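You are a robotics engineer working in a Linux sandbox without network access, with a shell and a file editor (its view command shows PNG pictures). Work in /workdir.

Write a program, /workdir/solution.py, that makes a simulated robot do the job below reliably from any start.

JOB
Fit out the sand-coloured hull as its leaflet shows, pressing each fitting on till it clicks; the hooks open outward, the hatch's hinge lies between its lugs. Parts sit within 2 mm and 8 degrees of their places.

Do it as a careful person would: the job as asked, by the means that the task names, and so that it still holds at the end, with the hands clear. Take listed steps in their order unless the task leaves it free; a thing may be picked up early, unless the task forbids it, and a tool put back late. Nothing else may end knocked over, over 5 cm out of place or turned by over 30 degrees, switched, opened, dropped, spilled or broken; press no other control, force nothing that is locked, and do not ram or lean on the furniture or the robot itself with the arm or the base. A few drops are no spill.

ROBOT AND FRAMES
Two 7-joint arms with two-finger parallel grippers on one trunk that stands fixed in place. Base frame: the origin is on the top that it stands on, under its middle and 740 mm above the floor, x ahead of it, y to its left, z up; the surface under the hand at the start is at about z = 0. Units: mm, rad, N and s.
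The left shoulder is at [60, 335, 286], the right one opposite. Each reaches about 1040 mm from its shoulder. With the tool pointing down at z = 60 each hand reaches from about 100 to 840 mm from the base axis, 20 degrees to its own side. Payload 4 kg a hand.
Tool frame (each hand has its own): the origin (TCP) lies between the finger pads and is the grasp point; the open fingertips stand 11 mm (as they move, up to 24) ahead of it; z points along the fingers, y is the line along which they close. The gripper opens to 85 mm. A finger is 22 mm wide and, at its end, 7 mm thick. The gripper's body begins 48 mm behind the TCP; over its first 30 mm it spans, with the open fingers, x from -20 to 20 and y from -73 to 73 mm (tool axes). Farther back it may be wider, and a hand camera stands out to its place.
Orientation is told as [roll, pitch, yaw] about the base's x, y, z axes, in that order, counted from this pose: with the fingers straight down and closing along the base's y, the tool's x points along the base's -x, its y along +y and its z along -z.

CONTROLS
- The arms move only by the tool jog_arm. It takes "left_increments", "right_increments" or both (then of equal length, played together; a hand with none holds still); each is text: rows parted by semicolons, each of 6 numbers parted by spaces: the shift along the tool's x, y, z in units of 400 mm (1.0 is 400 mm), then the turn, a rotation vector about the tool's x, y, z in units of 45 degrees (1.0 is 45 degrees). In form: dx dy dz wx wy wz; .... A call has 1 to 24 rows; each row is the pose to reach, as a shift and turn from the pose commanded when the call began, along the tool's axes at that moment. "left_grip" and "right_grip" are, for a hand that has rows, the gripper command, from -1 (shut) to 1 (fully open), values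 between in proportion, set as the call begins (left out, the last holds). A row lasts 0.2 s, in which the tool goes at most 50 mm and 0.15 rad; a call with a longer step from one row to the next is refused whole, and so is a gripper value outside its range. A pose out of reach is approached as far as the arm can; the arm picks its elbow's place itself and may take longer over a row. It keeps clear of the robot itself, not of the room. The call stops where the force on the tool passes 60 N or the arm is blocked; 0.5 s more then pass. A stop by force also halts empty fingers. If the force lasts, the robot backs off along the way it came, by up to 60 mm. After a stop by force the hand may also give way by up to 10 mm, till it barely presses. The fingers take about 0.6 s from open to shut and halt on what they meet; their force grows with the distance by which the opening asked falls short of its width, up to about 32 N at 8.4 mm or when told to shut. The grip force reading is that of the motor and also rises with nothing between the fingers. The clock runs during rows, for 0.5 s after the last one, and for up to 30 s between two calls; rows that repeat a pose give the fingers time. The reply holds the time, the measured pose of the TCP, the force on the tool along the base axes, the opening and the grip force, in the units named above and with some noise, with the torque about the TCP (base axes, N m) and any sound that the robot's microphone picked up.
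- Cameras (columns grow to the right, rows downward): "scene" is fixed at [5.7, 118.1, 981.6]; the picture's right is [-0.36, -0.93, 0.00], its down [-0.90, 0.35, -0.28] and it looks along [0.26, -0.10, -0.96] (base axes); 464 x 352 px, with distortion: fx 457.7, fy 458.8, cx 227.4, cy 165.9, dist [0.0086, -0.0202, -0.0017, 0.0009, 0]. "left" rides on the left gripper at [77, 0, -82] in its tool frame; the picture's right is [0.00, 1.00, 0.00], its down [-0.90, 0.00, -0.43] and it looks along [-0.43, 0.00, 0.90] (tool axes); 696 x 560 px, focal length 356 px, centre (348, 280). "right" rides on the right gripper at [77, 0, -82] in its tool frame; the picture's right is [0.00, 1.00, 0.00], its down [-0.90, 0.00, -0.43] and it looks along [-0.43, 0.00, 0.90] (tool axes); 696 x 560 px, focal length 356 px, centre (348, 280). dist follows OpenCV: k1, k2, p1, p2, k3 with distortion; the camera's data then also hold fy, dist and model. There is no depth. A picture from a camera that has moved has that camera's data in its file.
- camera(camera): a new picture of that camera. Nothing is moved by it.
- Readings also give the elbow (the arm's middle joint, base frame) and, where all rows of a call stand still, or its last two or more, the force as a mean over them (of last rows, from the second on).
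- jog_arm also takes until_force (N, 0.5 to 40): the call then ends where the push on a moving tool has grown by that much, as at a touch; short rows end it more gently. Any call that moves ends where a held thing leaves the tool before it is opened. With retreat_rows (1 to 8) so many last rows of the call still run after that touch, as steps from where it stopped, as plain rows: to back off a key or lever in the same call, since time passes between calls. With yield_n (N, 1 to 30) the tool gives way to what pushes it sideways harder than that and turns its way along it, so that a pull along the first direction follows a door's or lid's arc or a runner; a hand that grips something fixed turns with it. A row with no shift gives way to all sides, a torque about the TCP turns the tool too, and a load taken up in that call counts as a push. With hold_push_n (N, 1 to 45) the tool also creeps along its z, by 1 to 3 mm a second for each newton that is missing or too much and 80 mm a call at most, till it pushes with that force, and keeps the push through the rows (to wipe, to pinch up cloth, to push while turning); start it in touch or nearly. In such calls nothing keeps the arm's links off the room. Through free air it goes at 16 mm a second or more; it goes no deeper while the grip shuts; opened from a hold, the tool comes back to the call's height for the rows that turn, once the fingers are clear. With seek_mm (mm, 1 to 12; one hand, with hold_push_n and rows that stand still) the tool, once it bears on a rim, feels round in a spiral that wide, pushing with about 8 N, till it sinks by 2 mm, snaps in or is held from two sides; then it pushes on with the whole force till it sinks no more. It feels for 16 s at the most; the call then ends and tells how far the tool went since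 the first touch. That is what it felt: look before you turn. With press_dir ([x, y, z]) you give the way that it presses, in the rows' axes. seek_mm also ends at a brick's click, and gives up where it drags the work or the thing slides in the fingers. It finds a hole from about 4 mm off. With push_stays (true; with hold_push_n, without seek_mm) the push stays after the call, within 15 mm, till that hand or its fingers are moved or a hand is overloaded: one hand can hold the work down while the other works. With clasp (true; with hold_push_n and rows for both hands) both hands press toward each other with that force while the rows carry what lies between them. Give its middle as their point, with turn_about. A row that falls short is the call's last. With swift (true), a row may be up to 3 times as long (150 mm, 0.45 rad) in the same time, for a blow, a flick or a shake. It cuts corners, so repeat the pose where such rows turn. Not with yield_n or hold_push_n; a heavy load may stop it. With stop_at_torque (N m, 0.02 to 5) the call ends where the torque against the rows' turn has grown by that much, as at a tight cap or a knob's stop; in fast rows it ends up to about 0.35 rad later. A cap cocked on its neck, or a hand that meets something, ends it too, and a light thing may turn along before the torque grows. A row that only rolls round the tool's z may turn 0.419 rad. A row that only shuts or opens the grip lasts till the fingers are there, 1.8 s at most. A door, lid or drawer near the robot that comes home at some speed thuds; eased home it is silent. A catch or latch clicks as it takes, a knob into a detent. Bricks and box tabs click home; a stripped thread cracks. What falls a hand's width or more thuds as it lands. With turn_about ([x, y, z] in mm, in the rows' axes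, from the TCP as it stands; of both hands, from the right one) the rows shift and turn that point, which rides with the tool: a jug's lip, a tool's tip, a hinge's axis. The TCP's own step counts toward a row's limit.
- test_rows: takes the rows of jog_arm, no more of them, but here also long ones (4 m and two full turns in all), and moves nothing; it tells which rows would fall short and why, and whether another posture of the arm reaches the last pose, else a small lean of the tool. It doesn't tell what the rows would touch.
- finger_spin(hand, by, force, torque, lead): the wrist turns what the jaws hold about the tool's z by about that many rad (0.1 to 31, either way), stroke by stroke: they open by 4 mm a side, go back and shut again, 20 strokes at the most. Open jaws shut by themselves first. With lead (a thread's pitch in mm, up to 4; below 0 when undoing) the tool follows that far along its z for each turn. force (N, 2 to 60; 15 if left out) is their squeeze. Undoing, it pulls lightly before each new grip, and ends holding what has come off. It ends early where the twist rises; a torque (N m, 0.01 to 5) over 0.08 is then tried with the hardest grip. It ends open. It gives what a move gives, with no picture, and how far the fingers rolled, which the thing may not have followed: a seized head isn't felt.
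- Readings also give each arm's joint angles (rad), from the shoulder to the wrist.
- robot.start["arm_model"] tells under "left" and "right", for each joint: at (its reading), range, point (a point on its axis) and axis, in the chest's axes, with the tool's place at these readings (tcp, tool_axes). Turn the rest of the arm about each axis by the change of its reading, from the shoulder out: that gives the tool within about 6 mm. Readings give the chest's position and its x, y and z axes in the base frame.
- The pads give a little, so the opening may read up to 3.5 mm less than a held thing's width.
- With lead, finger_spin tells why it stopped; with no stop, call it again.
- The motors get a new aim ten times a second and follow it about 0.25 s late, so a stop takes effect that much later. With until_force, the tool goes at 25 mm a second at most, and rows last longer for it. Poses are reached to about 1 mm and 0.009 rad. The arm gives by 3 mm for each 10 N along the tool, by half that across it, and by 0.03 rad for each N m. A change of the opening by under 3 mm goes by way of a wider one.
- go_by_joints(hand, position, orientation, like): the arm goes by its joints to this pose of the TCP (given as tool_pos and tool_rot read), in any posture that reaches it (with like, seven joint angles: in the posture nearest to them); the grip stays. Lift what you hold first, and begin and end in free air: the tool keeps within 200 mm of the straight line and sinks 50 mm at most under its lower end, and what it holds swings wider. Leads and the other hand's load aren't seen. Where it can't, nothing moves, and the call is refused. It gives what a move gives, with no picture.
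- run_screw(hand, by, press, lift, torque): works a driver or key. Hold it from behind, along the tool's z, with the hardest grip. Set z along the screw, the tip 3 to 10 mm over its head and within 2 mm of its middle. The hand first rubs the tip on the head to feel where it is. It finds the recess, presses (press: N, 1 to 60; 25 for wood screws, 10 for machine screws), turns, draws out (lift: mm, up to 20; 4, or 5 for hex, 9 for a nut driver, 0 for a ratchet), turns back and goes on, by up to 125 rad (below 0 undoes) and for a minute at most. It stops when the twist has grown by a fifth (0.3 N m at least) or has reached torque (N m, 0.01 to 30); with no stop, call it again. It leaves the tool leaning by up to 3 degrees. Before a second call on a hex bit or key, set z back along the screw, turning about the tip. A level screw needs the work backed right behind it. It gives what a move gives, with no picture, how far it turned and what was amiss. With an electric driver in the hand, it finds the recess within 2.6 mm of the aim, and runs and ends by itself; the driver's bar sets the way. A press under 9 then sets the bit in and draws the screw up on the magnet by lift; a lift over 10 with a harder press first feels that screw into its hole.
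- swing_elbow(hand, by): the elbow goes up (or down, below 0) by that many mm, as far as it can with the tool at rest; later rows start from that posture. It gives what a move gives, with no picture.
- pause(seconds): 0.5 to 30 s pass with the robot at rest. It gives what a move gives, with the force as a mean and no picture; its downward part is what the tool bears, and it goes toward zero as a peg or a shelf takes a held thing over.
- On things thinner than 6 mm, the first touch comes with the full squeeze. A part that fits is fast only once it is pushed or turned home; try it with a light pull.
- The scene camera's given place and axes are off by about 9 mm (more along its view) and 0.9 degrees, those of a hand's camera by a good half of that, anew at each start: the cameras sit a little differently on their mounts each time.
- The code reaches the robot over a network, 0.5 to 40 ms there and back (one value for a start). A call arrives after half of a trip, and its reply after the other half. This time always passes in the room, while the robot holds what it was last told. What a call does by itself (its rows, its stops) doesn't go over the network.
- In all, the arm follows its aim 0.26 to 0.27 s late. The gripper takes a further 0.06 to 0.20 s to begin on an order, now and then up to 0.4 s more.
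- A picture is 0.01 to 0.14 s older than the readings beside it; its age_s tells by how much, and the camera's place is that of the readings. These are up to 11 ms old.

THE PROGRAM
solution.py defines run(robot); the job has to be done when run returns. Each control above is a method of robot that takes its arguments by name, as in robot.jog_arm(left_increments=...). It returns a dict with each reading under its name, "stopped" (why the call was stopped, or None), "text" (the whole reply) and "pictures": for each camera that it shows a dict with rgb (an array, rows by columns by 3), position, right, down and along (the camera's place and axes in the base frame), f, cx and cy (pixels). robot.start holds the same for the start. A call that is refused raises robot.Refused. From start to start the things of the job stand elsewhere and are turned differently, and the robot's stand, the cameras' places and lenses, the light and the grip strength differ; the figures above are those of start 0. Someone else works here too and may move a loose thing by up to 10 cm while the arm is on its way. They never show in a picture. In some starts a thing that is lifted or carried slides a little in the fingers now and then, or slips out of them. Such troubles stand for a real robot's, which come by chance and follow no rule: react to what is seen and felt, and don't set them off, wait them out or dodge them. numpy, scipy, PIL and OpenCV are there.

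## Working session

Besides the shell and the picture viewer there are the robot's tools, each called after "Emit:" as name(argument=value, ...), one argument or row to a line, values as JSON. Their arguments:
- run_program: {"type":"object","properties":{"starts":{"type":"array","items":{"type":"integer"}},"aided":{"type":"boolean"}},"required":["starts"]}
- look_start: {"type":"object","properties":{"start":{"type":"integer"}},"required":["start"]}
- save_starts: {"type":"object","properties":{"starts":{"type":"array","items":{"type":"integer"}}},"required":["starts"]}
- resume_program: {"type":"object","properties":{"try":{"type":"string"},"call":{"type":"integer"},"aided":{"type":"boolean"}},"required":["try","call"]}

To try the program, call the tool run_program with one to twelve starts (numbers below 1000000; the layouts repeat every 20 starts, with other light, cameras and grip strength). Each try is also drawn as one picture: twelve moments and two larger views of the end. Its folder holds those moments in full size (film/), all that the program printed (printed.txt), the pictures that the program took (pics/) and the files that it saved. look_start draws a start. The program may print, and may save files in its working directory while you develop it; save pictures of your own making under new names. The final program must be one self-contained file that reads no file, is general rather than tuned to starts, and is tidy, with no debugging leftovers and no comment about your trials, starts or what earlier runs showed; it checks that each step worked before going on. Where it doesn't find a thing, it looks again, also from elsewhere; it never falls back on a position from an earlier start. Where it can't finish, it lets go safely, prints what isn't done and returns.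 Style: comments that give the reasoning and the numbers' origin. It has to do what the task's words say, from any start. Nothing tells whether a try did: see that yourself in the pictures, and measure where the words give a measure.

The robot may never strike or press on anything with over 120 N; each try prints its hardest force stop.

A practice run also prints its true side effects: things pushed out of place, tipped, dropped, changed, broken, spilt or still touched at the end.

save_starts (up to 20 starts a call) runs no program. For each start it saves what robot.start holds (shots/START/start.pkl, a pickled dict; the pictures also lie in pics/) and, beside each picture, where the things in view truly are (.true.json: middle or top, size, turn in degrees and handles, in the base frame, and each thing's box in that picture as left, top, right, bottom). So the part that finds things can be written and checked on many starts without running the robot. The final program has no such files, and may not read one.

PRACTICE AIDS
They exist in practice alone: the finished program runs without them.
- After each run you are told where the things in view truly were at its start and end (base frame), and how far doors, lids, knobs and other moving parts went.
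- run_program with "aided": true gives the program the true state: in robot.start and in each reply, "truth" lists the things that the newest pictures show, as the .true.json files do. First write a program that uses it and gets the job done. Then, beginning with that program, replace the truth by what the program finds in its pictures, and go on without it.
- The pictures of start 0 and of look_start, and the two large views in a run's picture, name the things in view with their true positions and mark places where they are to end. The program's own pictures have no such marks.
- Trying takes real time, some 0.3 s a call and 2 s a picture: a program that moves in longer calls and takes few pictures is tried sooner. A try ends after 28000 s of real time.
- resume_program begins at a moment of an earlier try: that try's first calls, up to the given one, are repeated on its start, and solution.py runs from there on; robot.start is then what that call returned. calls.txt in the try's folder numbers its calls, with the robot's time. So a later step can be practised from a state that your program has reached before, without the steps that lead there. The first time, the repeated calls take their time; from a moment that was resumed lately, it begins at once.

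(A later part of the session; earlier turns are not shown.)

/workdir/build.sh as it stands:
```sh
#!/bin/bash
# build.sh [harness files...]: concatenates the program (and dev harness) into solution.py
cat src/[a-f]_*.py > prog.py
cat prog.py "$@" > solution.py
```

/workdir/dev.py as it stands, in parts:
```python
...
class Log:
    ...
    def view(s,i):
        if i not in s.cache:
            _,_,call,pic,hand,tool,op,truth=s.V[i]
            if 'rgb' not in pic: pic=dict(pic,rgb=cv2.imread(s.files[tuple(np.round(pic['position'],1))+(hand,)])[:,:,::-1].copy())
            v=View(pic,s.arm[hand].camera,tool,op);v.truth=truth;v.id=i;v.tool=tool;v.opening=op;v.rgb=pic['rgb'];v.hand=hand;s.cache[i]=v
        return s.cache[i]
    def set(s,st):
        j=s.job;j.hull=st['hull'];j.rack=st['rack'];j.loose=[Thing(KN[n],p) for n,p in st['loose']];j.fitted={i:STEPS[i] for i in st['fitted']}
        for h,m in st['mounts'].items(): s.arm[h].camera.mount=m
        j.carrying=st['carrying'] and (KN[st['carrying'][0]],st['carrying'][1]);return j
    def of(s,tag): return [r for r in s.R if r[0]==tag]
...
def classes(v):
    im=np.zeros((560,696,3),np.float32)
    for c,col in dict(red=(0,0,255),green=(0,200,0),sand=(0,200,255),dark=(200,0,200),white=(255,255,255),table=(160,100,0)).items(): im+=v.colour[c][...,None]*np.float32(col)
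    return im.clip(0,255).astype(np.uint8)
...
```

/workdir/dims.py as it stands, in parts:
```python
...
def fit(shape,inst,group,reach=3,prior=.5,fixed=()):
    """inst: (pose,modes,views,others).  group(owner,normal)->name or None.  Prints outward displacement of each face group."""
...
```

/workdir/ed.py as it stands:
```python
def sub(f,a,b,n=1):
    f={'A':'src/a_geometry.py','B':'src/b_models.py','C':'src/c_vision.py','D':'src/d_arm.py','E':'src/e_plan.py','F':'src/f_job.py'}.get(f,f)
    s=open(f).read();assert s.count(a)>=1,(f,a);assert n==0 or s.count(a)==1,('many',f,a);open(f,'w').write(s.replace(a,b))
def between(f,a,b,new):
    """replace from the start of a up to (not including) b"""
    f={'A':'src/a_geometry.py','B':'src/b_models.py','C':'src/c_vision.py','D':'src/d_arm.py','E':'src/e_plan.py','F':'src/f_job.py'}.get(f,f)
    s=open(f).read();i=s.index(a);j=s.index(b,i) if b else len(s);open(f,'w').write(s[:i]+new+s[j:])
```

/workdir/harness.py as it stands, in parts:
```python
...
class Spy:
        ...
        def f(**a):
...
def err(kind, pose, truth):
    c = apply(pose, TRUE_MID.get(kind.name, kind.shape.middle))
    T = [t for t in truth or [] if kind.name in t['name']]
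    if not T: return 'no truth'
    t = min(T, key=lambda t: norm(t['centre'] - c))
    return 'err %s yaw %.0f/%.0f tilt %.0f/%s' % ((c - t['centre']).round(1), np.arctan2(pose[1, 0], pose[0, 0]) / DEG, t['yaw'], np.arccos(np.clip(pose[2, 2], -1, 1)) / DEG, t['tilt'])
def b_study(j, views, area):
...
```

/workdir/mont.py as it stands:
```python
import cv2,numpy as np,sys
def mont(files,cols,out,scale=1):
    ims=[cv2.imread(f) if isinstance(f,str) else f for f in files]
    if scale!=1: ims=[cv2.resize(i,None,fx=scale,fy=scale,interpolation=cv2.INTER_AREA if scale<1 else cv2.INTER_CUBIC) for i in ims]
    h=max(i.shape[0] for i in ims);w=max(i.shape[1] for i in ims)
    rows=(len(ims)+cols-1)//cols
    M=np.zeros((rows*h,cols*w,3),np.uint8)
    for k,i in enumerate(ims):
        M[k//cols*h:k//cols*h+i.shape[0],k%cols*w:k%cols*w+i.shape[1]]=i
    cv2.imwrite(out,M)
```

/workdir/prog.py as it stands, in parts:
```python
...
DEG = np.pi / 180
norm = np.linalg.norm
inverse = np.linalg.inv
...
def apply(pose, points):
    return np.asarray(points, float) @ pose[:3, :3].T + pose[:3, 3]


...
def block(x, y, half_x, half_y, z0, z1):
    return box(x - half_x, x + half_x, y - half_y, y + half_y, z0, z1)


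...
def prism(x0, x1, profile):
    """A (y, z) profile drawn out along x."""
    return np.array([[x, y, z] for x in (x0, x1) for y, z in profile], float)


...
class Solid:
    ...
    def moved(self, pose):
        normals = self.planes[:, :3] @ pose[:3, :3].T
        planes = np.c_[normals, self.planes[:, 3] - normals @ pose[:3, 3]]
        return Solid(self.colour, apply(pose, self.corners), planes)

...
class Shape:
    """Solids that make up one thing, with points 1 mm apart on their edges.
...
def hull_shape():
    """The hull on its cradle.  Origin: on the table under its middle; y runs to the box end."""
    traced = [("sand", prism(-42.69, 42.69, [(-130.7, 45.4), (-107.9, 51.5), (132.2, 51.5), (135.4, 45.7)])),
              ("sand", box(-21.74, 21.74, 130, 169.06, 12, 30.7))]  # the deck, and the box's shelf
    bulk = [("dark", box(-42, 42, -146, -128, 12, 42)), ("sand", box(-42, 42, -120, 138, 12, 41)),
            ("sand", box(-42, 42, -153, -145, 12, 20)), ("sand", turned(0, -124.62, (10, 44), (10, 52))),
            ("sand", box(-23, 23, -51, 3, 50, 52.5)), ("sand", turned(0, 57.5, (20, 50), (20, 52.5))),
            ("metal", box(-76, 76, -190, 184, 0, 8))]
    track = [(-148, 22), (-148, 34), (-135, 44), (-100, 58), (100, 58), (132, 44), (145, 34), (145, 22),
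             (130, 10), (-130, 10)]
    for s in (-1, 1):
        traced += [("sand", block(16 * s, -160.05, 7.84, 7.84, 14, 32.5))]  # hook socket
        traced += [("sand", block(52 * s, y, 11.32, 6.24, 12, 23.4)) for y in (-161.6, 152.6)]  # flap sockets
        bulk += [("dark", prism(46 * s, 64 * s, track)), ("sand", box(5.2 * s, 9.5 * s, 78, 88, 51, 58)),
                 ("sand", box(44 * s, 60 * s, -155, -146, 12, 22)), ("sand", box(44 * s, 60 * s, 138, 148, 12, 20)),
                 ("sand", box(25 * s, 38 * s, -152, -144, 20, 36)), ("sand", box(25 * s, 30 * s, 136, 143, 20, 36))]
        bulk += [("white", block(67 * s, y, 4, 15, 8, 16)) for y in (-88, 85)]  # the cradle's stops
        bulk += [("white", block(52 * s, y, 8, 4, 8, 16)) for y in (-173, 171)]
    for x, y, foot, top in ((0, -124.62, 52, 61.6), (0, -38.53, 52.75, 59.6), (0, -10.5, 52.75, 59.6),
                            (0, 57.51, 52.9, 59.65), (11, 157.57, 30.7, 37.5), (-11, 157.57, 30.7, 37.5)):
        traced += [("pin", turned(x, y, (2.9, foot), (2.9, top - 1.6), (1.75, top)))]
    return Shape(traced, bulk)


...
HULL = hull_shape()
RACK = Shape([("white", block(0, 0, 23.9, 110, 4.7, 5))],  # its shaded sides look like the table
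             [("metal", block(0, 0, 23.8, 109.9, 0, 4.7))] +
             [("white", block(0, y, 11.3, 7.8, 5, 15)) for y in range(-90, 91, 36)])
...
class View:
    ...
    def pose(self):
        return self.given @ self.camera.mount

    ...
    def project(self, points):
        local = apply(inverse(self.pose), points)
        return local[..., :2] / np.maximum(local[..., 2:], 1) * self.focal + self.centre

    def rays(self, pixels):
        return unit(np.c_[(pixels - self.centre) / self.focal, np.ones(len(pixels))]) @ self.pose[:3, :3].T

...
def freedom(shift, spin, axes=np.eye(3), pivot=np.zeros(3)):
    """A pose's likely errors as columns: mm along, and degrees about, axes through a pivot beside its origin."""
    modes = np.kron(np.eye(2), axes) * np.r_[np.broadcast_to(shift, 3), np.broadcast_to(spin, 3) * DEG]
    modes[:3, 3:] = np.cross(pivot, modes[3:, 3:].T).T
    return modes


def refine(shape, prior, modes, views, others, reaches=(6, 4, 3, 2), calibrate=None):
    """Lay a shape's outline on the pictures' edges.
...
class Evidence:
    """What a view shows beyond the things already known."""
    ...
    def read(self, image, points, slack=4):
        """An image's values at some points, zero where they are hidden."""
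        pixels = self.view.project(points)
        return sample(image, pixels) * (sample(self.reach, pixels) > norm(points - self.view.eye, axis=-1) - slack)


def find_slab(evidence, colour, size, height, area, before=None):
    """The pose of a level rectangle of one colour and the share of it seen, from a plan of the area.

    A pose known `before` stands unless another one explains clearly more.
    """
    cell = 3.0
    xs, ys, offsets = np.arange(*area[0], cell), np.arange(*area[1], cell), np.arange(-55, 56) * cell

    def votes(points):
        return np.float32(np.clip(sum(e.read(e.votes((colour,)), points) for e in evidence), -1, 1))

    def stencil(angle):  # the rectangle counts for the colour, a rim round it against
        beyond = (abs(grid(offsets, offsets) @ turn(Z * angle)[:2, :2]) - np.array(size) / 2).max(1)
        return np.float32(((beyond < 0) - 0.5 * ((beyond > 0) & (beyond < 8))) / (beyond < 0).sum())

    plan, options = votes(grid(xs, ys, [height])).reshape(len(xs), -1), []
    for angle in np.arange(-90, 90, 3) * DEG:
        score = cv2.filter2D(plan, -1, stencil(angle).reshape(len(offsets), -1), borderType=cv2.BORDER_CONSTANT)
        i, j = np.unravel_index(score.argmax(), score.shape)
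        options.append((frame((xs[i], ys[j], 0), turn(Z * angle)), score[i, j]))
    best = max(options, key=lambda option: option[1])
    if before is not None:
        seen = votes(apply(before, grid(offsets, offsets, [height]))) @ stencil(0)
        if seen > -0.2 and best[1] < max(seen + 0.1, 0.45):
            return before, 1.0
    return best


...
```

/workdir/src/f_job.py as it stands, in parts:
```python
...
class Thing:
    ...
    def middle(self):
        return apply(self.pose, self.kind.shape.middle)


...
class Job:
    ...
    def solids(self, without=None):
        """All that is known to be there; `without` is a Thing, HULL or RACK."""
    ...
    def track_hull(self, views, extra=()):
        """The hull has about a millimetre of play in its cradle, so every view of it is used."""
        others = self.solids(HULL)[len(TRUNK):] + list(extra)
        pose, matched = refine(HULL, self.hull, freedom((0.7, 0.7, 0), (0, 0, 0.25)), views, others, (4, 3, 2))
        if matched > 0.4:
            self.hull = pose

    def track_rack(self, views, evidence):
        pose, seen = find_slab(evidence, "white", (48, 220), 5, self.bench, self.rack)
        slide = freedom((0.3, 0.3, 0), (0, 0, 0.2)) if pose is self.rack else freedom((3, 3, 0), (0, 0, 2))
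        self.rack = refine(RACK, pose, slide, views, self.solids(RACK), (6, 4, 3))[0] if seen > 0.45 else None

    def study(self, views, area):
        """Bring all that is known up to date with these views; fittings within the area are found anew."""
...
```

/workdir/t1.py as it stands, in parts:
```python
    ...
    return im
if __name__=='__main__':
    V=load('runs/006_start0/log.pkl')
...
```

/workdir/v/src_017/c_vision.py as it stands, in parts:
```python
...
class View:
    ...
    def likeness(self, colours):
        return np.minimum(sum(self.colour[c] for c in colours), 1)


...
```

```bash
cd /workdir; cat runs/018_start13/trace.txt | cut -c1-220 | tail -30; cat > t9.py <<'EOF'
from dev import *
L=Log('018_start13')
_,vs,area,st=L.of('study')[0]
j=L.set(st);V=[L.view(i) for i in vs]
print(vs,area)
j.track_hull(V)
ev=[Evidence(v,j.solids(RACK)) for v in V]
print(find_slab(ev,"white",(48,220),5,j.bench))
ims=[np.hstack([cv2.resize(v.rgb[:,:,::-1],None,fx=.5,fy=.5),cv2.resize(classes(v),None,fx=.5,fy=.5)]) for v in V]
cv2.imwrite('v/a.png',np.vstack([np.hstack(ims[k:k+2]) for k in range(0,len(ims)-1,2)]))
EOF
python3 t9.py
```

```text
  File "solution.py", line 1780, in run
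    try: _run(Spy(robot))
         ~~~~^^^^^^^^^^^^
  File "solution.py", line 1673, in run
    job.work()
    ~~~~~~~~^^
  File "solution.py", line 1716, in g
    try: r = f(*a, **k)
             ~^^^^^^^^^
  File "solution.py", line 1660, in work
    self.survey()
    ~~~~~~~~~~~^^
  File "solution.py", line 1385, in survey
    self.study(views, self.bench)
    ~~~~~~~~~~^^^^^^^^^^^^^^^^^^^
  File "solution.py", line 1716, in g
    try: r = f(*a, **k)
             ~^^^^^^^^^
  File "solution.py", line 1360, in study
    e.explain(RACK.at(self.rack) if self.rack is not None else [])
    ~~~~~~~~~^^^^^^^^^^^^^^^^^^^^^^^^^^^^^^^^^^^^^^^^^^^^^^^^^^^^^
  File "solution.py", line 570, in explain
    reach, met = cast(solids, self.view.eye, self.rays.reshape(-1, 3))
                 ~~~~^^^^^^^^^^^^^^^^^^^^^^^^^^^^^^^^^^^^^^^^^^^^^^^^^
  File "solution.py", line 123, in cast
    spheres = np.array([solid.ball for solid in solids]) - [*eye, 0]
              ~~~~~~~~~~~~~~~~~~~~~~~~~~~~~~~~~~~~~~~~~~~^~~~~~~~~~~
ValueError: operands could not be broadcast together with shapes (0,) (4,) 

[44] END real 75 sim 100.8 [] {'go_by_joints': 42, 'pause': 9, 'camera': 16}
[8, 9, 10, 11, 12, 13, 14, 15] ((0, np.float64(544.9275888228262)), (np.float64(-285.5433184294591), np.float64(544.4566815705409)))
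(array([[  1. ,   0. ,   0. , 252. ],
       [  0. ,   1. ,   0. , 320.5],
       [  0. ,   0. ,   1. ,   0. ],
       [  0. ,   0. ,   0. ,   1. ]]), np.float32(0.44830275))
```

View /workdir/v/a.png

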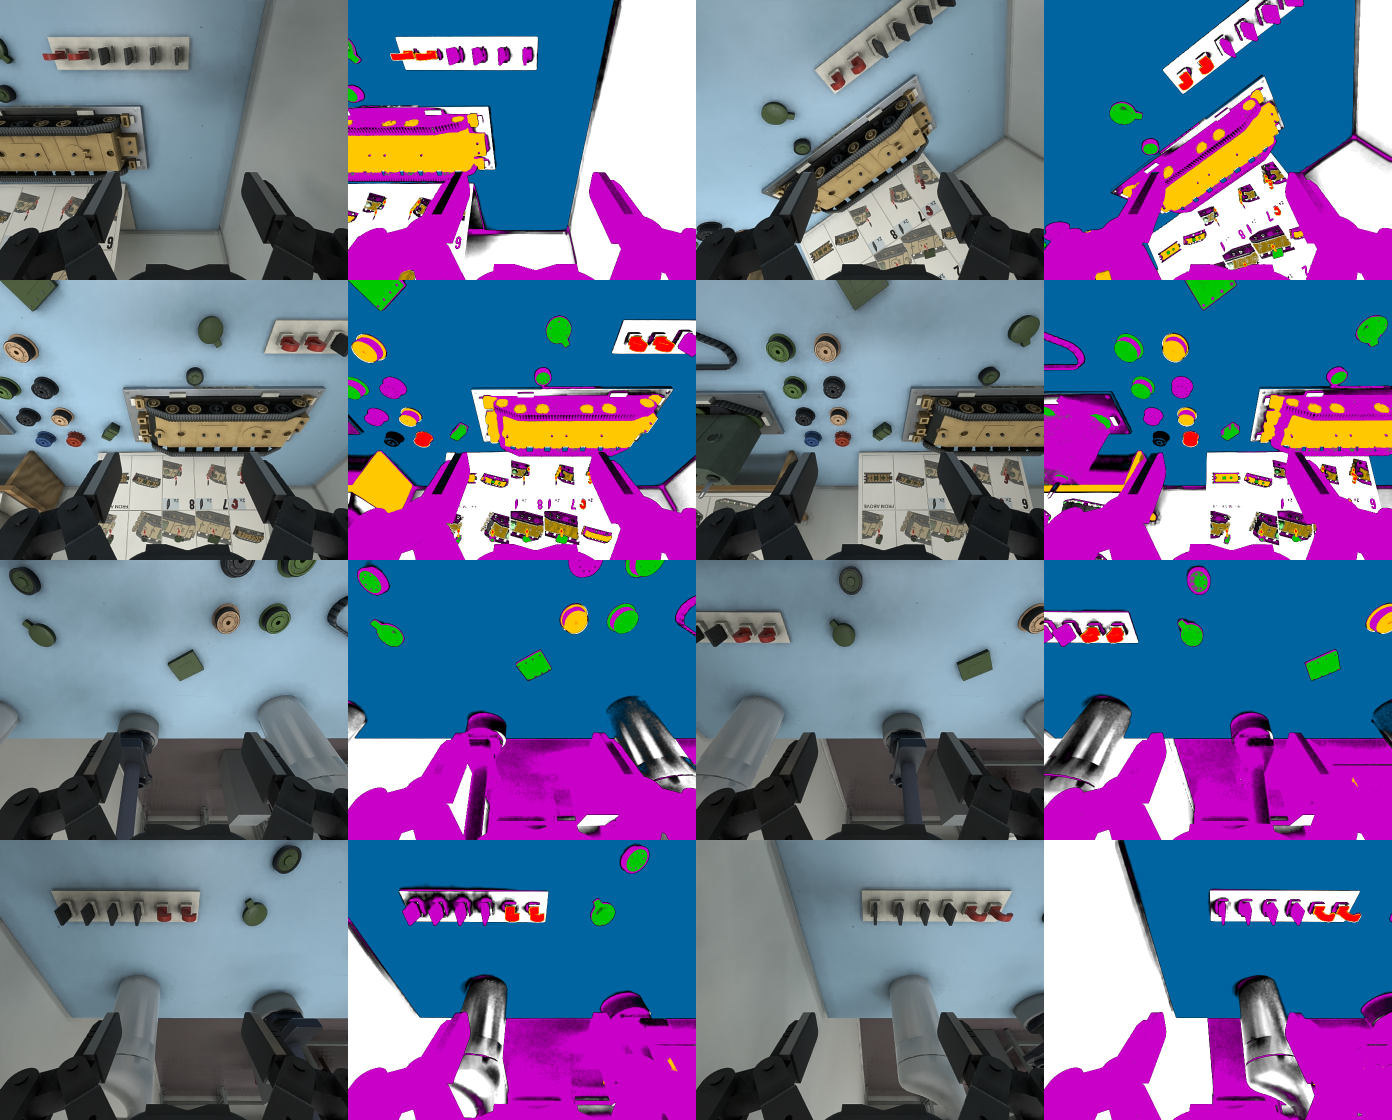

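```bash
cd /workdir; cat > p1.py <<'EOF'
from ed import *
sub('A','''    spheres = np.array([solid.ball for solid in solids]) - [*eye, 0]''','''    spheres = np.reshape([solid.ball for solid in solids], (-1, 4)) - [*eye, 0]''')
sub('C','''def find_slab(evidence, colour, size, height, area, before=None):
    """The pose of a level rectangle of one colour and the share of it seen, from a plan of the area.

    A pose known `before` stands unless another one explains clearly more.
    """''','''def find_slab(evidence, colour, size, height, area, cover=(), before=None):
    """The pose of a level rectangle of one colour and the share of it seen, from a plan of the area.

    Colours that may `cover` it count neither way.  A pose known `before` stands
    unless another one explains clearly more.
    """''')
sub('C','''np.clip(sum(e.read(e.votes((colour,)), points) for e in evidence), -1, 1))''','''np.clip(sum(e.read(e.votes((colour,)) + e.view.likeness(cover), points) for e in evidence), -1, 1))''')
sub('F','''find_slab(evidence, "white", (48, 220), 5, self.bench, self.rack)''','''find_slab(evidence, "white", (48, 220), 5, self.bench, ("red", "dark"), self.rack)''')
EOF
python3 p1.py; ./build.sh harness.py; cat > t9.py <<'EOF'
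from dev import *
for run in ['018_start13','018_start1','018_start4','018_start5','018_start10','018_start11','018_start18','018_start19']:
    L=Log(run)
    _,vs,area,st=L.of('study')[0]
    j=L.set(st);V=[L.view(i) for i in vs]
    ev=[Evidence(v,j.solids(RACK)) for v in V]
    p,s=find_slab(ev,"white",(48,220),5,j.bench,("red","dark"));p0,s0=find_slab(ev,"white",(48,220),5,j.bench)
    print(run,p[:2,3],s,p0[:2,3],s0,[t['centre'] for v in V for t in v.truth if 'rack' in t['name']][:1])
EOF
python3 t9.py; cat dims.py
```

```text
018_start13 [252.   320.46] 0.78372407 [252.   320.46] 0.4475324 [[252.0, 323.0, 8.0]]
018_start1 [294.   258.48] 0.86619437 [294.   258.48] 0.5839791 [[295.0, 259.0, 8.0]]
018_start4 [276.   172.45] 0.828534 [273.   172.45] 0.48529094 [[274.0, 172.0, 8.0]]
018_start5 [261.   232.54] 0.8272306 [261.   232.54] 0.5600184 [[261.0, 233.0, 8.0]]
018_start10 [267.   423.26] 0.75984484 [267.   423.26] 0.505054 [[267.0, 424.0, 8.0]]
018_start11 [288.   229.61] 0.8763757 [288.   229.61] 0.5913529 [[286.0, 229.0, 8.0]]
018_start18 [270.   196.21] 0.8585384 [270.   196.21] 0.5651487 [[271.0, 195.0, 8.0]]
018_start19 [246.   208.41] 0.779662 [246.   208.41] 0.47393396 [[247.0, 210.0, 8.0]]
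from dev import *
def outline_idx(shape,pose,view,others):
    P,u,n,c=outline(shape,pose,view,others)
    if not len(P): return None
    from scipy.spatial import cKDTree
    if not hasattr(shape,'tree'): shape.tree=cKDTree(shape.spots)
    return P,u,n,c,shape.tree.query(apply(inverse(pose),P))[1]
def fit(shape,inst,group,reach=3,prior=.5,fixed=()):
    """inst: (pose,modes,views,others).  group(owner,normal)->name or None.  Prints outward displacement of each face group."""
    rows=[];names={};cols=0;blocks=[]
    for pose,modes,views,others in inst:
        pose=refine(shape,pose,modes,views,others,(5,3,2))[0]
        for v in views:
            o=outline_idx(shape,pose,v,others)
            if o is None: continue
            P,u,n,c,idx=o;d=edge_offsets(v,u,n,c,reach)
            axes,sight=v.pose[:3,:3],P-v.eye;tilt=-((u-v.centre)*n).sum(1)/v.focal
            push=np.c_[n,tilt]@axes.T*(v.focal/(sight@axes[:,2]))[:,None];J=np.c_[push,np.cross(P-pose[:3,3],push)]@modes
            pl=push@pose[:3,:3]
            for k in np.flatnonzero(np.isfinite(d)):
                f1,f2=shape.face1[idx[k]],shape.face2[idx[k]];ab=np.linalg.lstsq(np.c_[f1,f2],pl[k],rcond=None)[0];e={}
                for f,w in zip((f1,f2),ab):
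                    g=group(shape.owner[idx[k]],f)
                    if g and g not in fixed: i=names.setdefault(g,len(names));e[i]=e.get(i,0)+w
                rows.append((cols,J[k],e,d[k],1 if c[k]!='pin' else -1))
        cols+=modes.shape[1]
    N=len(names);A=np.zeros((len(rows),cols+N+1));b=np.array([r[3] for r in rows])
    for r,(c0,J,e,d,s) in enumerate(rows):
        A[r,c0:c0+len(J)]=J;A[r,-1]=s*.15
        for i,w in e.items(): A[r,cols+i]=w*prior
    x=np.zeros(A.shape[1])
    for s in (1.5,1,.7,.7,.7):
        W=A.T/(1+((b-A@x)/s)**2);H=W@A+np.eye(len(x));x=np.linalg.solve(H,W@b)
    sd=np.sqrt(np.diag(inverse(H)))
    print('  n',len(b),'med %.2f -> %.2f'%(np.median(abs(b)),np.median(abs(b-A@x))),'bias %.2f'%(x[-1]*.15),' '.join('%s %+.2f(%.2f)'%(g,x[cols+i]*prior,sd[cols+i]*prior) for g,i in sorted(names.items())))
def face(f):
    i=abs(f).argmax()
    return ('-','+')[int(f[i]>0)]+'xyz'[i] if abs(f[i])>.999 else None
def upright(pose,z=None):
    R=aligned(pose[:3,2],Z)@pose[:3,:3];p=pose[:3,3].copy()
    if z is not None: p[2]=z
    return frame(p,R)
```

```bash
cd /workdir; cat > t9.py <<'EOF'
from dev import *
L=Log('018_start1')
_,b,st=L.of('calibrated')[0]
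j=L.set(st)
def wire(v,shape,pose,sc=2,sel=None,crop=None):
    im=cv2.resize(v.rgb[:,:,::-1],None,fx=sc,fy=sc,interpolation=cv2.INTER_CUBIC)
    im=np.clip(255*(im/255.)**.6,0,255).astype(np.uint8)
    for s in shape.solids:
        if sel and not sel(s): continue
        sh=Shape([(s.colour,s.corners)])
        u=(v.project(apply(pose,sh.spots))+.5)*sc-.5
        for p in u[::2]: cv2.circle(im,tuple(np.int32(p*16)),8,(0,255,255),-1,shift=4)
    return im
ims=[wire(L.view(i),HULL,j.hull,1.5,lambda s:s.colour=='dark' and s.high[0]-s.low[0]<30)[100:700] for i in (2,4,5,6)]
cv2.imwrite('v/a.png',np.vstack([np.hstack(ims[:2]),np.hstack(ims[2:])]))
EOF
python3 t9.py
```

```text
(no output)
```

View /workdir/v/a.png

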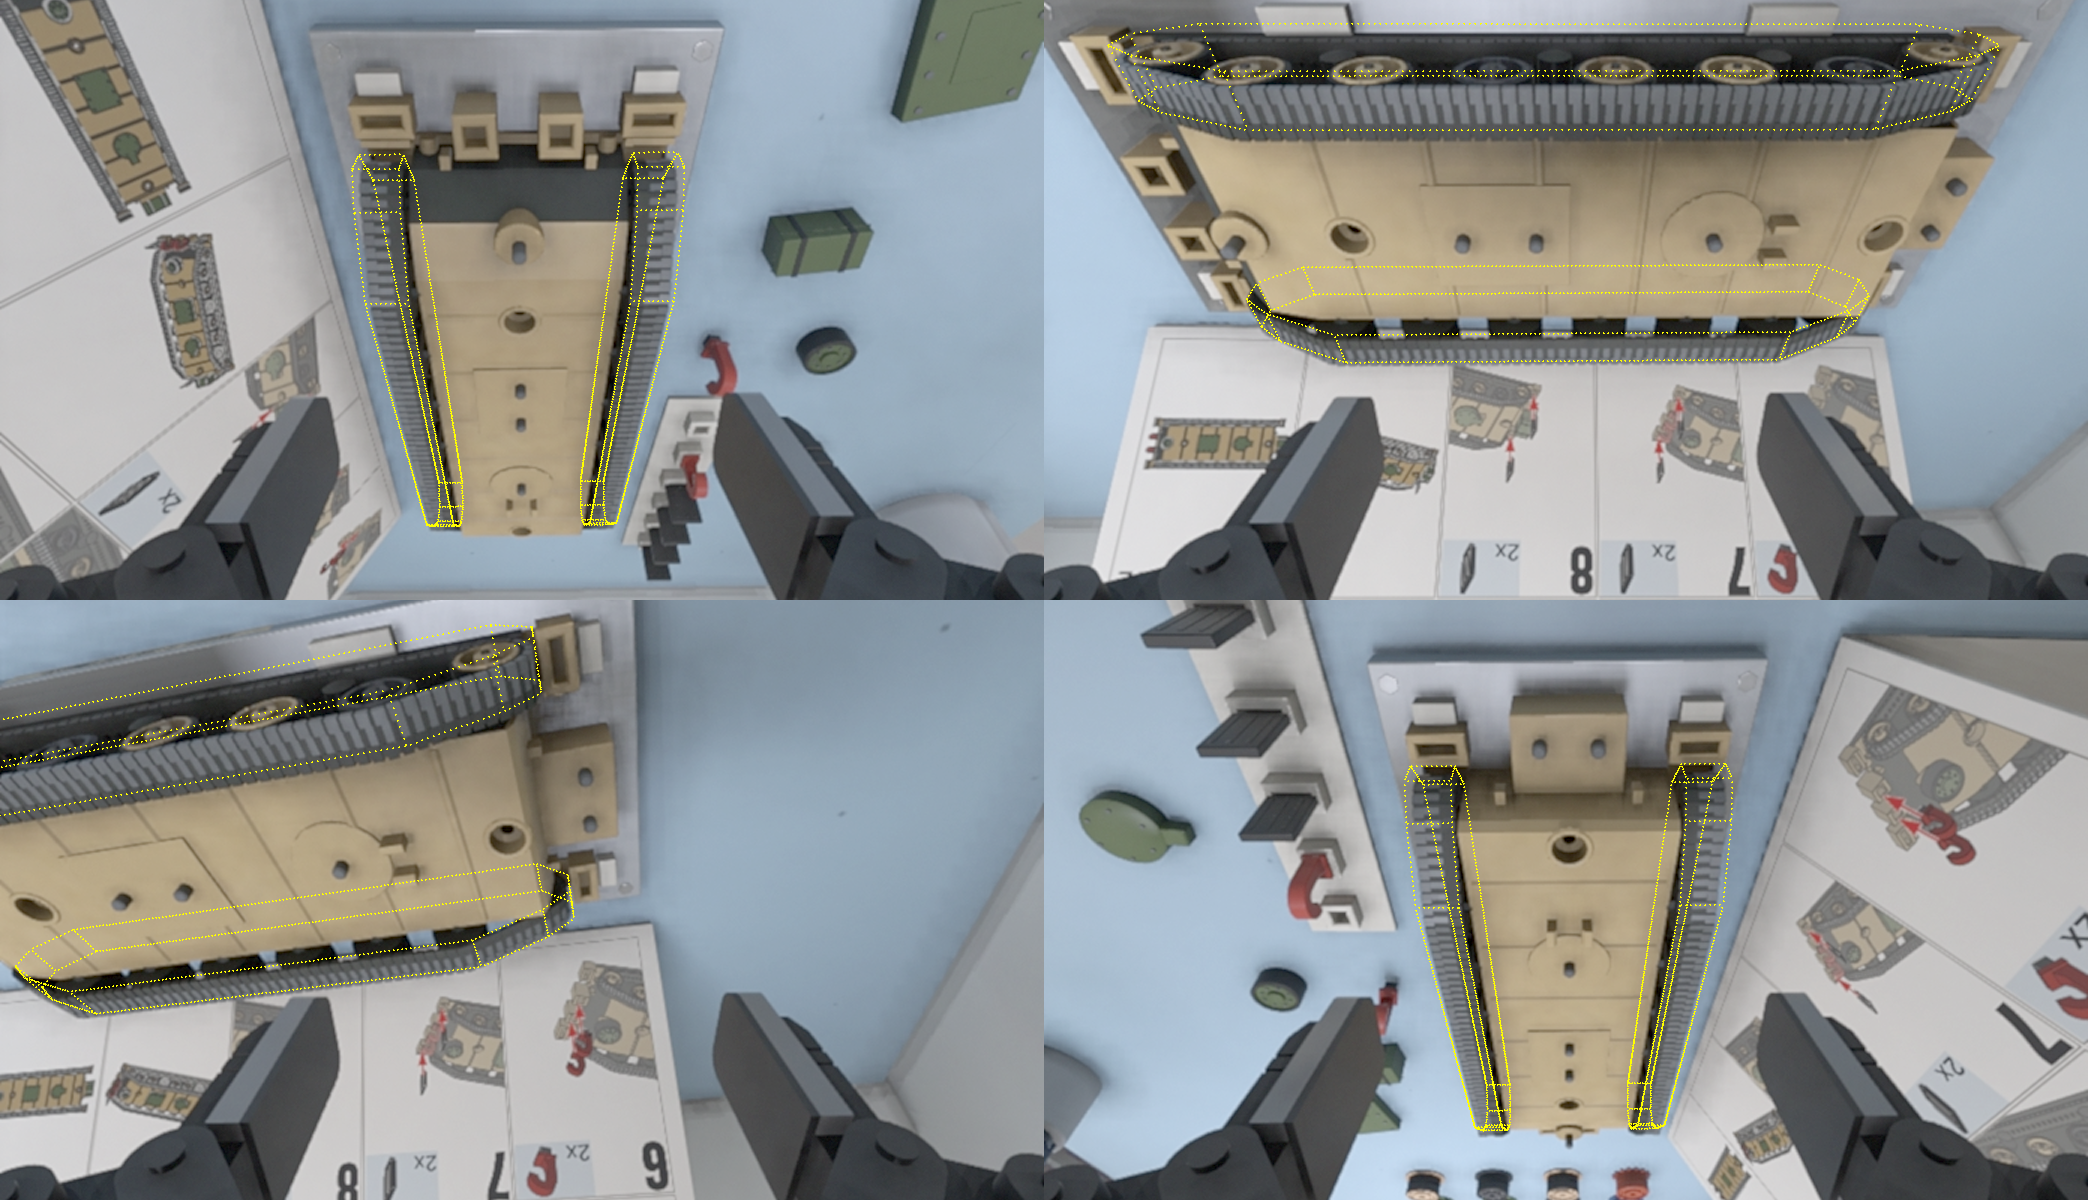

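```bash
cd /workdir; cat > t9.py <<'EOF'
from dims import *
L=Log('018_start1')
_,b,st=L.of('calibrated')[0]
j=L.set(st)
v=L.view(4)
Hi=inverse(j.hull)
def ray(v,px): 
    d=v.rays(np.array([px],float))[0];return apply(Hi,v.eye),Hi[:3,:3]@d
def P(x,y): return ((x-1044+.5)/1.5-.5,(y+100+.5)/1.5-.5)
for a,b_ in ((85,365),(140,336)):
    e,d1=ray(v,P(1540,a));_,d2=ray(v,P(1540,b_))
    # x1(z) = -x2(z)
    s1,s2=d1[0]/d1[2],d2[0]/d2[2]
    z=e[2]-2*e[0]/(s1+s2);print('z',z,'x',e[0]+s1*(z-e[2]))
inst=[]
def track(xi,xo,prof): return Shape([("dark",prism(xi*s,xo*s,prof)) for s in (-1,1)])
prof=[(-148,22),(-148,34),(-137,48),(-98,63),(98,63),(134,48),(145,34),(145,22),(130,10),(-130,10)]
T=track(47,63,prof)
for run in ['018_start1','018_start4','018_start5','018_start19']:
    L=Log(run);(_,a,_),(_,b,st)=L.of('calibrate')[0],L.of('calibrated')[0];j=L.set(st)
    others=[s.moved(j.hull) for s in HULL.solids if not (s.colour=='dark' and s.high[0]-s.low[0]<30)]
    inst.append((j.hull,freedom(.01,.001),[L.view(i) for i in range(a,b)],others))
def group(o,f):
    if abs(f[0])>.99: return 'out' if f[0]*(2*o-1)>0 else 'in'
    return 'a%04d'%round(np.arctan2(f[1],f[2])/DEG)
fit(T,inst,group,reach=5,prior=2)
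EOF
python3 t9.py
```

```text
z 62.77178334259736 x -61.54998038527518
z 61.545773950974535 x -44.15414467980908
  n 14147 med 2.86 -> 0.30 bias -0.17 a-021 +0.31(0.05) a-052 +0.32(0.06) a-090 -0.41(0.06) a-146 +2.10(0.23) a-180 -6.12(1.24) a0000 +0.44(0.04) a0023 -0.65(0.05) a0052 +1.13(0.06) a0090 -1.05(0.07) a0141 +3.75(0.25) a0180 +1.65(0.08) in +2.21(0.02) out -2.22(0.03)
```

```bash
cd /workdir; cat > p1.py <<'EOF'
from ed import *
between('B','    track = [(-148, 22)','    for s in (-1, 1):\n        traced += [("sand", block(16','''    track = [(-147.6, 22), (-147.6, 35), (-137, 48.5), (-98, 63.5), (98, 63.5), (134, 48.5), (144, 36), (144, 22),
             (130, 8), (-130, 8)]
''')
sub('B','prism(46 * s, 64 * s, track)','prism(44.8 * s, 61 * s, track)')
EOF
python3 p1.py; ./build.sh harness.py; head -70 runs/018_start18/trace.txt | cut -c1-200
```

```text
[21] calibrated left [ 1.88  6.86 -2.49  4.06  7.55 -7.3 ] [415.   64.2  -0. ] z[0. 0. 1.] x[ 1. -0. -0.]
[45] study [8, 9, 10, 11, 12, 13, 14, 15] 23.3s hull [415.15  64.46  -0.03] -0.09 rack [270.8 195. ] n 10
[45]     + armour plate [ 333.  -179.7    4.9] err [-0.   0.3 -0.1] yaw -1/-1 tilt 0/0
[45]     + stowage box [ 256.4 -143.4   11.2] err [ 0.4 -0.4  0.2] yaw -84/-84 tilt 0/0
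[45]     + hatch cover [167.3 190.4   5.7] err [-0.6  0.4 -0.3] yaw -163/-162 tilt 0/0
[45]     + spare wheel [193.4 113.5   7.2] err [0.4 0.5 0.2] yaw 17/140 tilt 0/0
[45]     + mud flap [268.7 212.9  26.7] err [-0.3 -0.1 -0.3] yaw 97/-83 tilt 0/0
[45]     + mud flap [273.3 177.2  27. ] err [ 0.3  0.2 -0. ] yaw 97/-83 tilt 0/0
[45]     + mud flap [264.3 248.4  26.4] err [ 0.3 -0.6 -0.6] yaw 97/-83 tilt 1/0
[45]     + mud flap [259.8 284.2  27. ] err [-0.2  0.2  0. ] yaw 97/-83 tilt 0/0
[45]     + tow hook [278.1 137.9  27. ] err [ 0.1 -0.1  1. ] yaw -83/-83 tilt 1/0
[45]     + tow hook [315.3  75.2   8. ] err [0.3 0.2 1. ] yaw 27/27 tilt 97/98
[45] == attempt armour plate [  0.   -24.52  52.  ] setbacks 0 t 88.7
[54] study [16, 17, 18] 1.4s hull [415.56  64.67  -0.03] -0.15 rack [270.9 195.3] n 10
[54]     + armour plate [ 332.8 -179.3    5.1] err [-0.2  0.7  0.1] yaw -0/-1 tilt 0/0
[54] plan 1.4s left seat w 44 tip [0.  0.  4.5] tilt 0/0 cam [-0. -1.  0.] spare 14 8 cost 0.00 0.07 q3 0.0 0.0
[58]    pickview 19 m 0.91 a 0.98
[65]    measure 20 w 44.1 m 0.92 a 0.99 [-0.11 -0.05 -0.06 -0.08  0.03  0.09] err [ 0.6  0.1 -0.5] yaw -1/-1 tilt 0/0 hull [0. 0.]
[71]    >> go_by_joints stopped (left hand): the held thing left the tool; the commanded pose is now the measured one
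[71] XX attempt Dropped it slipped out of the fingers
[71] == attempt armour plate [  0.   -24.52  52.  ] setbacks 1 t 146.6
[71]    SEARCH armour plate [355.31  40.05  73.73]
[81] study [21, 22, 23] 7.7s hull [415.01  64.44  -0.03] 0.08 rack [270.5 194.8] n 10
[81]     + tow hook [317.4  75.1   2.9] err [ 2.4  0.1 -4.1] yaw 14/27 tilt 66/98
[81]     + tow hook [277.9 137.6  27.1] err [-0.1 -0.4  1.1] yaw -83/-83 tilt 2/0
[81]     + mud flap [349.3  51.3   3.4] err [  76.3 -125.7  -23.6] yaw 0/-83 tilt 90/0
[105] study [24, 25, 26, 27, 28, 29, 30, 31] 42.7s hull [415.05  64.6   -0.03] -0.06 rack [270.8 194.9] n 11
[105]     + armour plate [356.7  38.9  61.6] err [ 2.7 -1.1 -6.4] yaw -104/76 tilt 38/0
[105]     + stowage box [ 256.2 -143.2   11.3] err [ 0.2 -0.2  0.3] yaw 96/-84 tilt 0/0
[105]     + hatch cover [167.5 190.2   5.8] err [-0.4  0.2 -0.2] yaw -162/-162 tilt 0/0
[105]     + spare wheel [193.1 113.5   7.2] err [0.1 0.5 0.2] yaw 12/140 tilt 0/0
[105]     + mud flap [264.2 248.6  27.3] err [ 0.2 -0.4  0.3] yaw 97/-83 tilt 0/0
[105]     + mud flap [273.1 177.1  27.2] err [0.1 0.1 0.2] yaw 97/-83 tilt 1/0
[105]     + mud flap [268.6 212.6  26.9] err [-0.4 -0.4 -0.1] yaw 98/-83 tilt 1/0
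[105]     + mud flap [259.7 284.2  27.4] err [-0.3  0.2  0.4] yaw 96/-83 tilt 0/0
[105]     + tow hook [315.9  75.9   5.6] err [ 0.9  0.9 -1.4] yaw 23/27 tilt 94/98
[105]     + tow hook [278.  137.8  27.1] err [ 0.  -0.2  1.1] yaw -84/-83 tilt 0/0
[114] study [32, 33, 34] 1.3s hull [414.93  64.47  -0.03] -0.03 rack [270.8 195.1] n 11
[114] plan 0.2s left seat w 44 tip [0.  0.  4.5] tilt 38/0 cam [-0. -1.  0.] spare 14 8 cost 0.00 0.07 q3 0.0 0.0
[119] XX attempt Setback it is no longer where it was
[119] == attempt armour plate [  0.   -24.52  52.  ] setbacks 2 t 268.9
[119]    SEARCH armour plate [356.72  38.93  61.6 ]
[129] study [36, 37, 38] 5.0s hull [414.92  64.48  -0.03] -0.04 rack [270.5 194.9] n 11
[129]     + stowage box [348.6  41.8  68. ] err [ 92.6 184.8  57. ] yaw -14/-84 tilt 179/0
[129]     + tow hook [315.9  75.1   7.2] err [0.9 0.1 0.2] yaw 26/27 tilt 100/98
[129]     + tow hook [278.1 137.8  27.1] err [ 0.1 -0.2  1.1] yaw -83/-83 tilt 0/0
[153] study [39, 40, 41, 42, 43, 44, 45, 46] 15.8s hull [415.16  64.51  -0.03] -0.10 rack [271.  194.8] n 11
[153]     + stowage box [ 256.3 -143.2   11.3] err [ 0.3 -0.2  0.3] yaw 96/-84 tilt 0/0
[153]     + hatch cover [167.9 189.8   5.8] err [ 0.  -0.1 -0.2] yaw -162/-162 tilt 0/0
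[153]     + spare wheel [193.3 112.9   7.2] err [ 0.3 -0.1  0.2] yaw -2/140 tilt 0/0
[153]     + mud flap [264.4 248.8  26.3] err [ 0.4 -0.2 -0.7] yaw 95/-83 tilt 2/0
[153]     + mud flap [269.  212.7  27. ] err [-0.  -0.3 -0. ] yaw 97/-83 tilt 0/0
[153]     + mud flap [259.8 284.8  26.6] err [-0.2  0.8 -0.4] yaw 96/-83 tilt 2/0
[153]     + mud flap [273.5 177.1  26.9] err [ 0.5  0.1 -0.1] yaw 97/-83 tilt 0/0
[153]     + tow hook [315.5  75.9   5.5] err [ 0.5  0.9 -1.5] yaw 26/27 tilt 94/98
[153]     + tow hook [277.7 141.7  28.1] err [-0.3  3.7  2.1] yaw 98/-83 tilt 21/0
[162] study [47, 48, 49] 0.9s hull [415.17  64.5   -0.03] -0.09 rack [270.5 195.3] n 11
[171] study [50, 51, 52] 8.4s hull [414.91  64.41  -0.03] -0.00 rack [270.4 195.1] n 11
[171]     + tow hook [277.9 137.9  27. ] err [-0.1 -0.1  1. ] yaw -83/-83 tilt 0/0
[180] study [53, 54, 55] 2.0s hull [414.97  64.19  -0.03] 0.01 rack [270.6 194.6] n 11
[180]     + mud flap [273.1 177.2  27.3] err [0.1 0.2 0.3] yaw 97/-83 tilt 0/0
[180]     + mud flap [268.8 212.8  27.3] err [-0.2 -0.2  0.3] yaw 96/-83 tilt 1/0
[180]     + tow hook [278.  137.9  27.1] err [-0.  -0.1  1.1] yaw -83/-83 tilt 0/0
[193] study [56, 57, 58] 0.8s hull [414.8   64.33  -0.03] 0.07 rack [270.2 194.6] n 11
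[202] study [59, 60, 61] 0.9s hull [415.01  64.43  -0.03] 0.01 rack [270.4 194.6] n 11
[211] study [62, 63, 64] 0.9s hull [415.06  64.24  -0.03] 0.02 rack [270.3 194.4] n 11
[211] XX attempt Setback it is not to be found
[211] == attempt armour plate [  0.   -24.52  52.  ] setbacks 3 t 499.5
[211]    SEARCH armour plate None
[236] study [65, 66, 67, 68, 69, 70, 71, 72] 15.0s hull [415.29  64.19  -0.03] -0.07 rack [270.8 194.9] n 11
```

```bash
cd /workdir; cat > t9.py <<'EOF'
from dev import *
L=Log('018_start18')
j=L.set(L.of('study')[2][-1])
def crop(v,im,c,r=70,sc=2.4):
    u=np.clip(v.project(np.array(c,float)),r,np.array([696,560])-r);x,y=np.int32(u)-r
    return cv2.resize(im[y:y+2*r,x:x+2*r],None,fx=sc,fy=sc,interpolation=cv2.INTER_CUBIC)
c=(354,40,68)
V=[L.view(i) for i in (21,22,23,32,33,34)]
cv2.imwrite('v/a.png',np.vstack([np.hstack([crop(v,v.rgb[:,:,::-1],c) for v in V]),np.hstack([crop(v,classes(v),c) for v in V])]))
EOF
python3 t9.py
```

```text
(no output)
```

View /workdir/v/a.png

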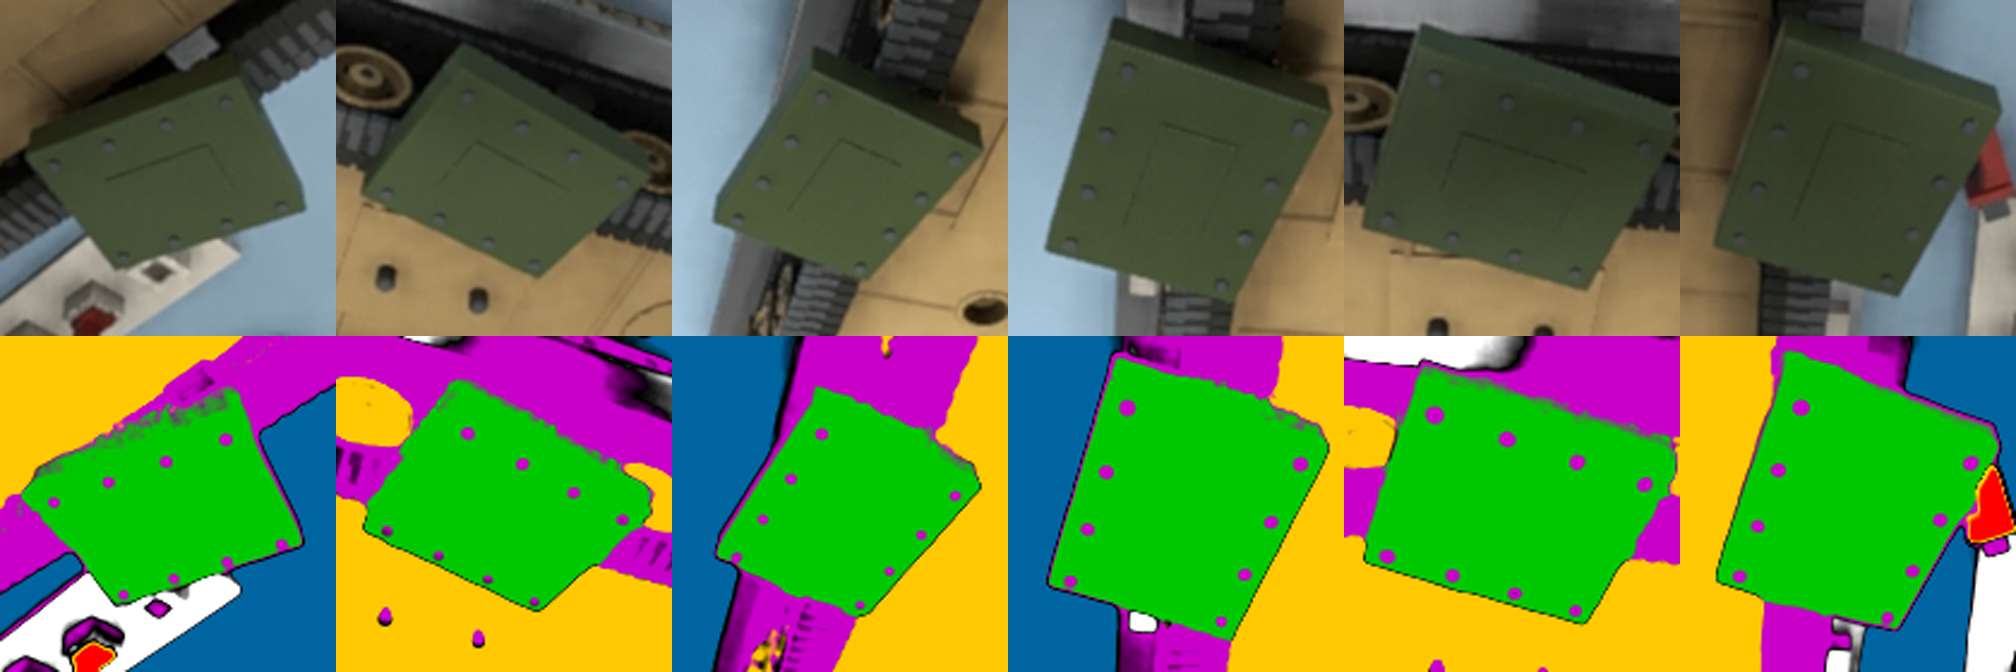

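```bash
cd /workdir; cat > t6.py <<'EOF'
# replay the studies of a log with the present code: t6.py RUN [first view ids]
from dev import *
TRUE_MID = {'hatch cover': [-5, 0, 5.5]}
def err(kind, pose, truth):
    c = apply(pose, TRUE_MID.get(kind.name, kind.shape.middle))
    T = [t for t in truth or [] if kind.name in t['name']]
    if not T: return 'no truth yaw %.0f tilt %.0f'%(np.arctan2(pose[1, 0], pose[0, 0]) / DEG, np.arccos(np.clip(pose[2, 2], -1, 1)) / DEG)
    t = min(T, key=lambda t: norm(t['centre'] - c))
    return 'err %s yaw %.0f/%.0f tilt %.0f/%s' % ((c - t['centre']).round(1), np.arctan2(pose[1, 0], pose[0, 0]) / DEG, t['yaw'], np.arccos(np.clip(pose[2, 2], -1, 1)) / DEG, t['tilt'])
def replay(run,ids):
  L=Log(run)
  for _,vs,area,st in L.of('study'):
    if ids and vs[0] not in ids: continue
    j=L.set(st);V=[L.view(i) for i in vs];old=list(j.loose)
    t=time.time();j.study(V,area)
    print(run[4:],vs[0],'%.1fs'%(time.time()-t),'n',len(old),len(j.loose))
    for t in j.loose:
        if t not in old:
            near=sorted(V,key=lambda v:norm(v.eye-t.middle))[:4]
            m=refine(t.kind.shape,t.pose,freedom(.1,.1),near,j.solids(t),(2,))[1]
            print('    +',t.kind.name,t.middle.round(1),'m %.2f'%m,err(t.kind,t.pose,[x for v in V for x in v.truth or []][::-1]))
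    for i in vs: L.cache.pop(i,None)
if __name__=='__main__': replay(sys.argv[1],[int(a) for a in sys.argv[2:]])
EOF
python3 t6.py 018_start18 21 32 36; grep -n "XX\|SEARCH" runs/018_start11/trace.txt | head -20 | cut -c1-150
```

```text
start18 21 5.5s n 9 11
    + armour plate [354.2  39.7  68.5] m 0.71 err [ 0.2 -0.3  0.5] yaw 76/76 tilt 0/0
    + tow hook [316.   75.6   5.5] m 0.70 err [ 1.   0.6 -1.5] yaw 24/27 tilt 94/98
    + tow hook [277.9 137.6  27.1] m 0.86 err [-0.1 -0.4  1.1] yaw -83/-83 tilt 2/0
    + spare wheel [353.8  49.9   3.3] m 0.53 err [160.8 -63.1  -3.7] yaw 118/140 tilt 58/0
start18 32 2.1s n 11 11
    + armour plate [354.1  39.7  68.2] m 0.72 err [ 0.1 -0.3  0.2] yaw 76/76 tilt 0/0
start18 36 3.5s n 10 11
    + armour plate [354.   39.7  68.5] m 0.74 err [ 0.  -0.3  0.5] yaw 76/76 tilt 1/0
    + tow hook [315.9  75.1   7.2] m 0.79 err [0.9 0.1 0.2] yaw 25/27 tilt 99/98
    + tow hook [278.1 137.8  27.1] m 0.82 err [ 0.1 -0.2  1.1] yaw -83/-83 tilt 0/0
20:[72] XX attempt Dropped it slipped out of the fingers
22:[72]    SEARCH armour plate [354.41  40.26  74.67]
43:[120] XX attempt Setback the fingers met something on the way down
45:[121]    SEARCH armour plate [356.51  35.3   64.52]
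60:[171] XX attempt Setback it has not clicked
68:[196] XX attempt Setback it does not sit on its place
76:[219] XX attempt Blocked it found no way there; nothing moved
118:[365] XX attempt Setback it is no longer where it was
120:[365]    SEARCH stowage box [201.71 -86.35  11.22]
161:[517] XX attempt Setback it lies askew in the fingers
```

```bash
cd /workdir; awk '/^#(69|70|71) /{p=1} /^#72 /{p=0} p' runs/018_start18/replies.txt | grep -v "right_\|right j\|chest\|elbow" | cut -c1-230; grep -h "left the tool" -B3 runs/018_*/trace.txt | grep -v ">>" | cut -c1-120 | head; grep -h -A3 "Dropped" runs/018_*/trace.txt | grep SEARCH
```

```text
#69 go_by_joints {'hand': 'left', 'position': [295.3491253590451, -27.947511230861153, 60.2], 'like': [0.9831515191749318, 0.6264100408725604, -0.006162172586523518, 1.9013799418887736, 0.0021128395249370158, 0.6118426395768113, 1
time_s: 143.7
left_tool_pos: [295.6, -27.9, 60.2]
left_tool_rot: [-0.003, 0.001, 0.759]
left_ft_force: [0.3, -0.5, -1.0]
left_wrist_torque: [0.01, 0.02, -0.03]
left_grip_width: 44.1
left_grasp_force: 38.9
left_joint angles: [0.963, 0.627, -0.03, 1.901, 0.026, 0.611, 1.372]
#70 go_by_joints {'hand': 'left', 'position': [295.5230315865319, 40.493825428328485, 100.2], 'like': [0.8836166104354319, 0.45902394154034676, -0.0039259577595203154, 2.0487943527587227, 0.00029357631606830026, 0.6319055482523197
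time_s: 144.9
left_tool_pos: [296.0, 41.3, 100.7]
left_tool_rot: [0.0, 0.006, 1.054]
left_ft_force: [0.4, -0.2, 0.2]
left_wrist_torque: [0.01, -0.03, 0.04]
left_grip_width: 44.1
left_grasp_force: 39.0
left_joint angles: [0.904, 0.457, 0.033, 2.051, -0.031, 0.634, 1.239]
#71 go_by_joints {'hand': 'left', 'position': [355.4795534271948, 40.341446387600286, 100.2], 'like': [0.7733044057027194, 0.5241555868222858, -0.0019629788797601577, 1.9171450355637845, -1.224570844371442e-05, 0.6984818143503775,
time_s: 146.6
left_tool_pos: [355.3, 40.0, 99.9]
left_tool_rot: [0.002, 0.002, 1.312]
left_ft_force: [-0.1, -0.2, -1.2]
left_wrist_torque: [0.07, 0.0, 0.0]
left_grip_width: 33.4
left_grasp_force: 0.1
left_joint angles: [0.766, 0.525, -0.009, 1.915, 0.003, 0.7, 1.054]
stopped (left hand): the held thing left the tool; the commanded pose is now the measured one
[56] plan 1.3s left seat w 44 tip [0.  0.  4.5] tilt 0/0 cam [-0. -1. -0.] spare 14 8 cost 0.00 0.07 q3 0.0 0.0
[60]    pickview 19 m 0.95 a 0.99
[68]    measure 20 w 44.2 m 0.93 a 1.00 [ 0.08 -0.02 -0.11 -0.24  0.28 -0.02] err [-0.3  0.   0.2] yaw 145/-35 tilt 0/0 
--
[54] plan 1.4s left seat w 44 tip [0.  0.  4.5] tilt 0/0 cam [-0. -1.  0.] spare 14 8 cost 0.00 0.07 q3 0.0 0.0
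[58]    pickview 19 m 0.91 a 0.98
[65]    measure 20 w 44.1 m 0.92 a 0.99 [-0.11 -0.05 -0.06 -0.08  0.03  0.09] err [ 0.6  0.1 -0.5] yaw -1/-1 tilt 0/0 hu
--
[368] plan 2.9s left seat w 22.0 tip [-6.   0.  16.5] tilt 0/0 cam [-0.  1. -0.] spare 14 8 cost 0.00 0.10 q3 0.0 0.0
[372]    pickview 83 m 0.85 a 0.99
[72]    SEARCH armour plate [354.41  40.26  74.67]
[71]    SEARCH armour plate [355.31  40.05  73.73]
[213]    SEARCH stowage box [186.42  77.45  17.75]
[386]    SEARCH mud flap [ 353.5  -160.82   27.43]
```

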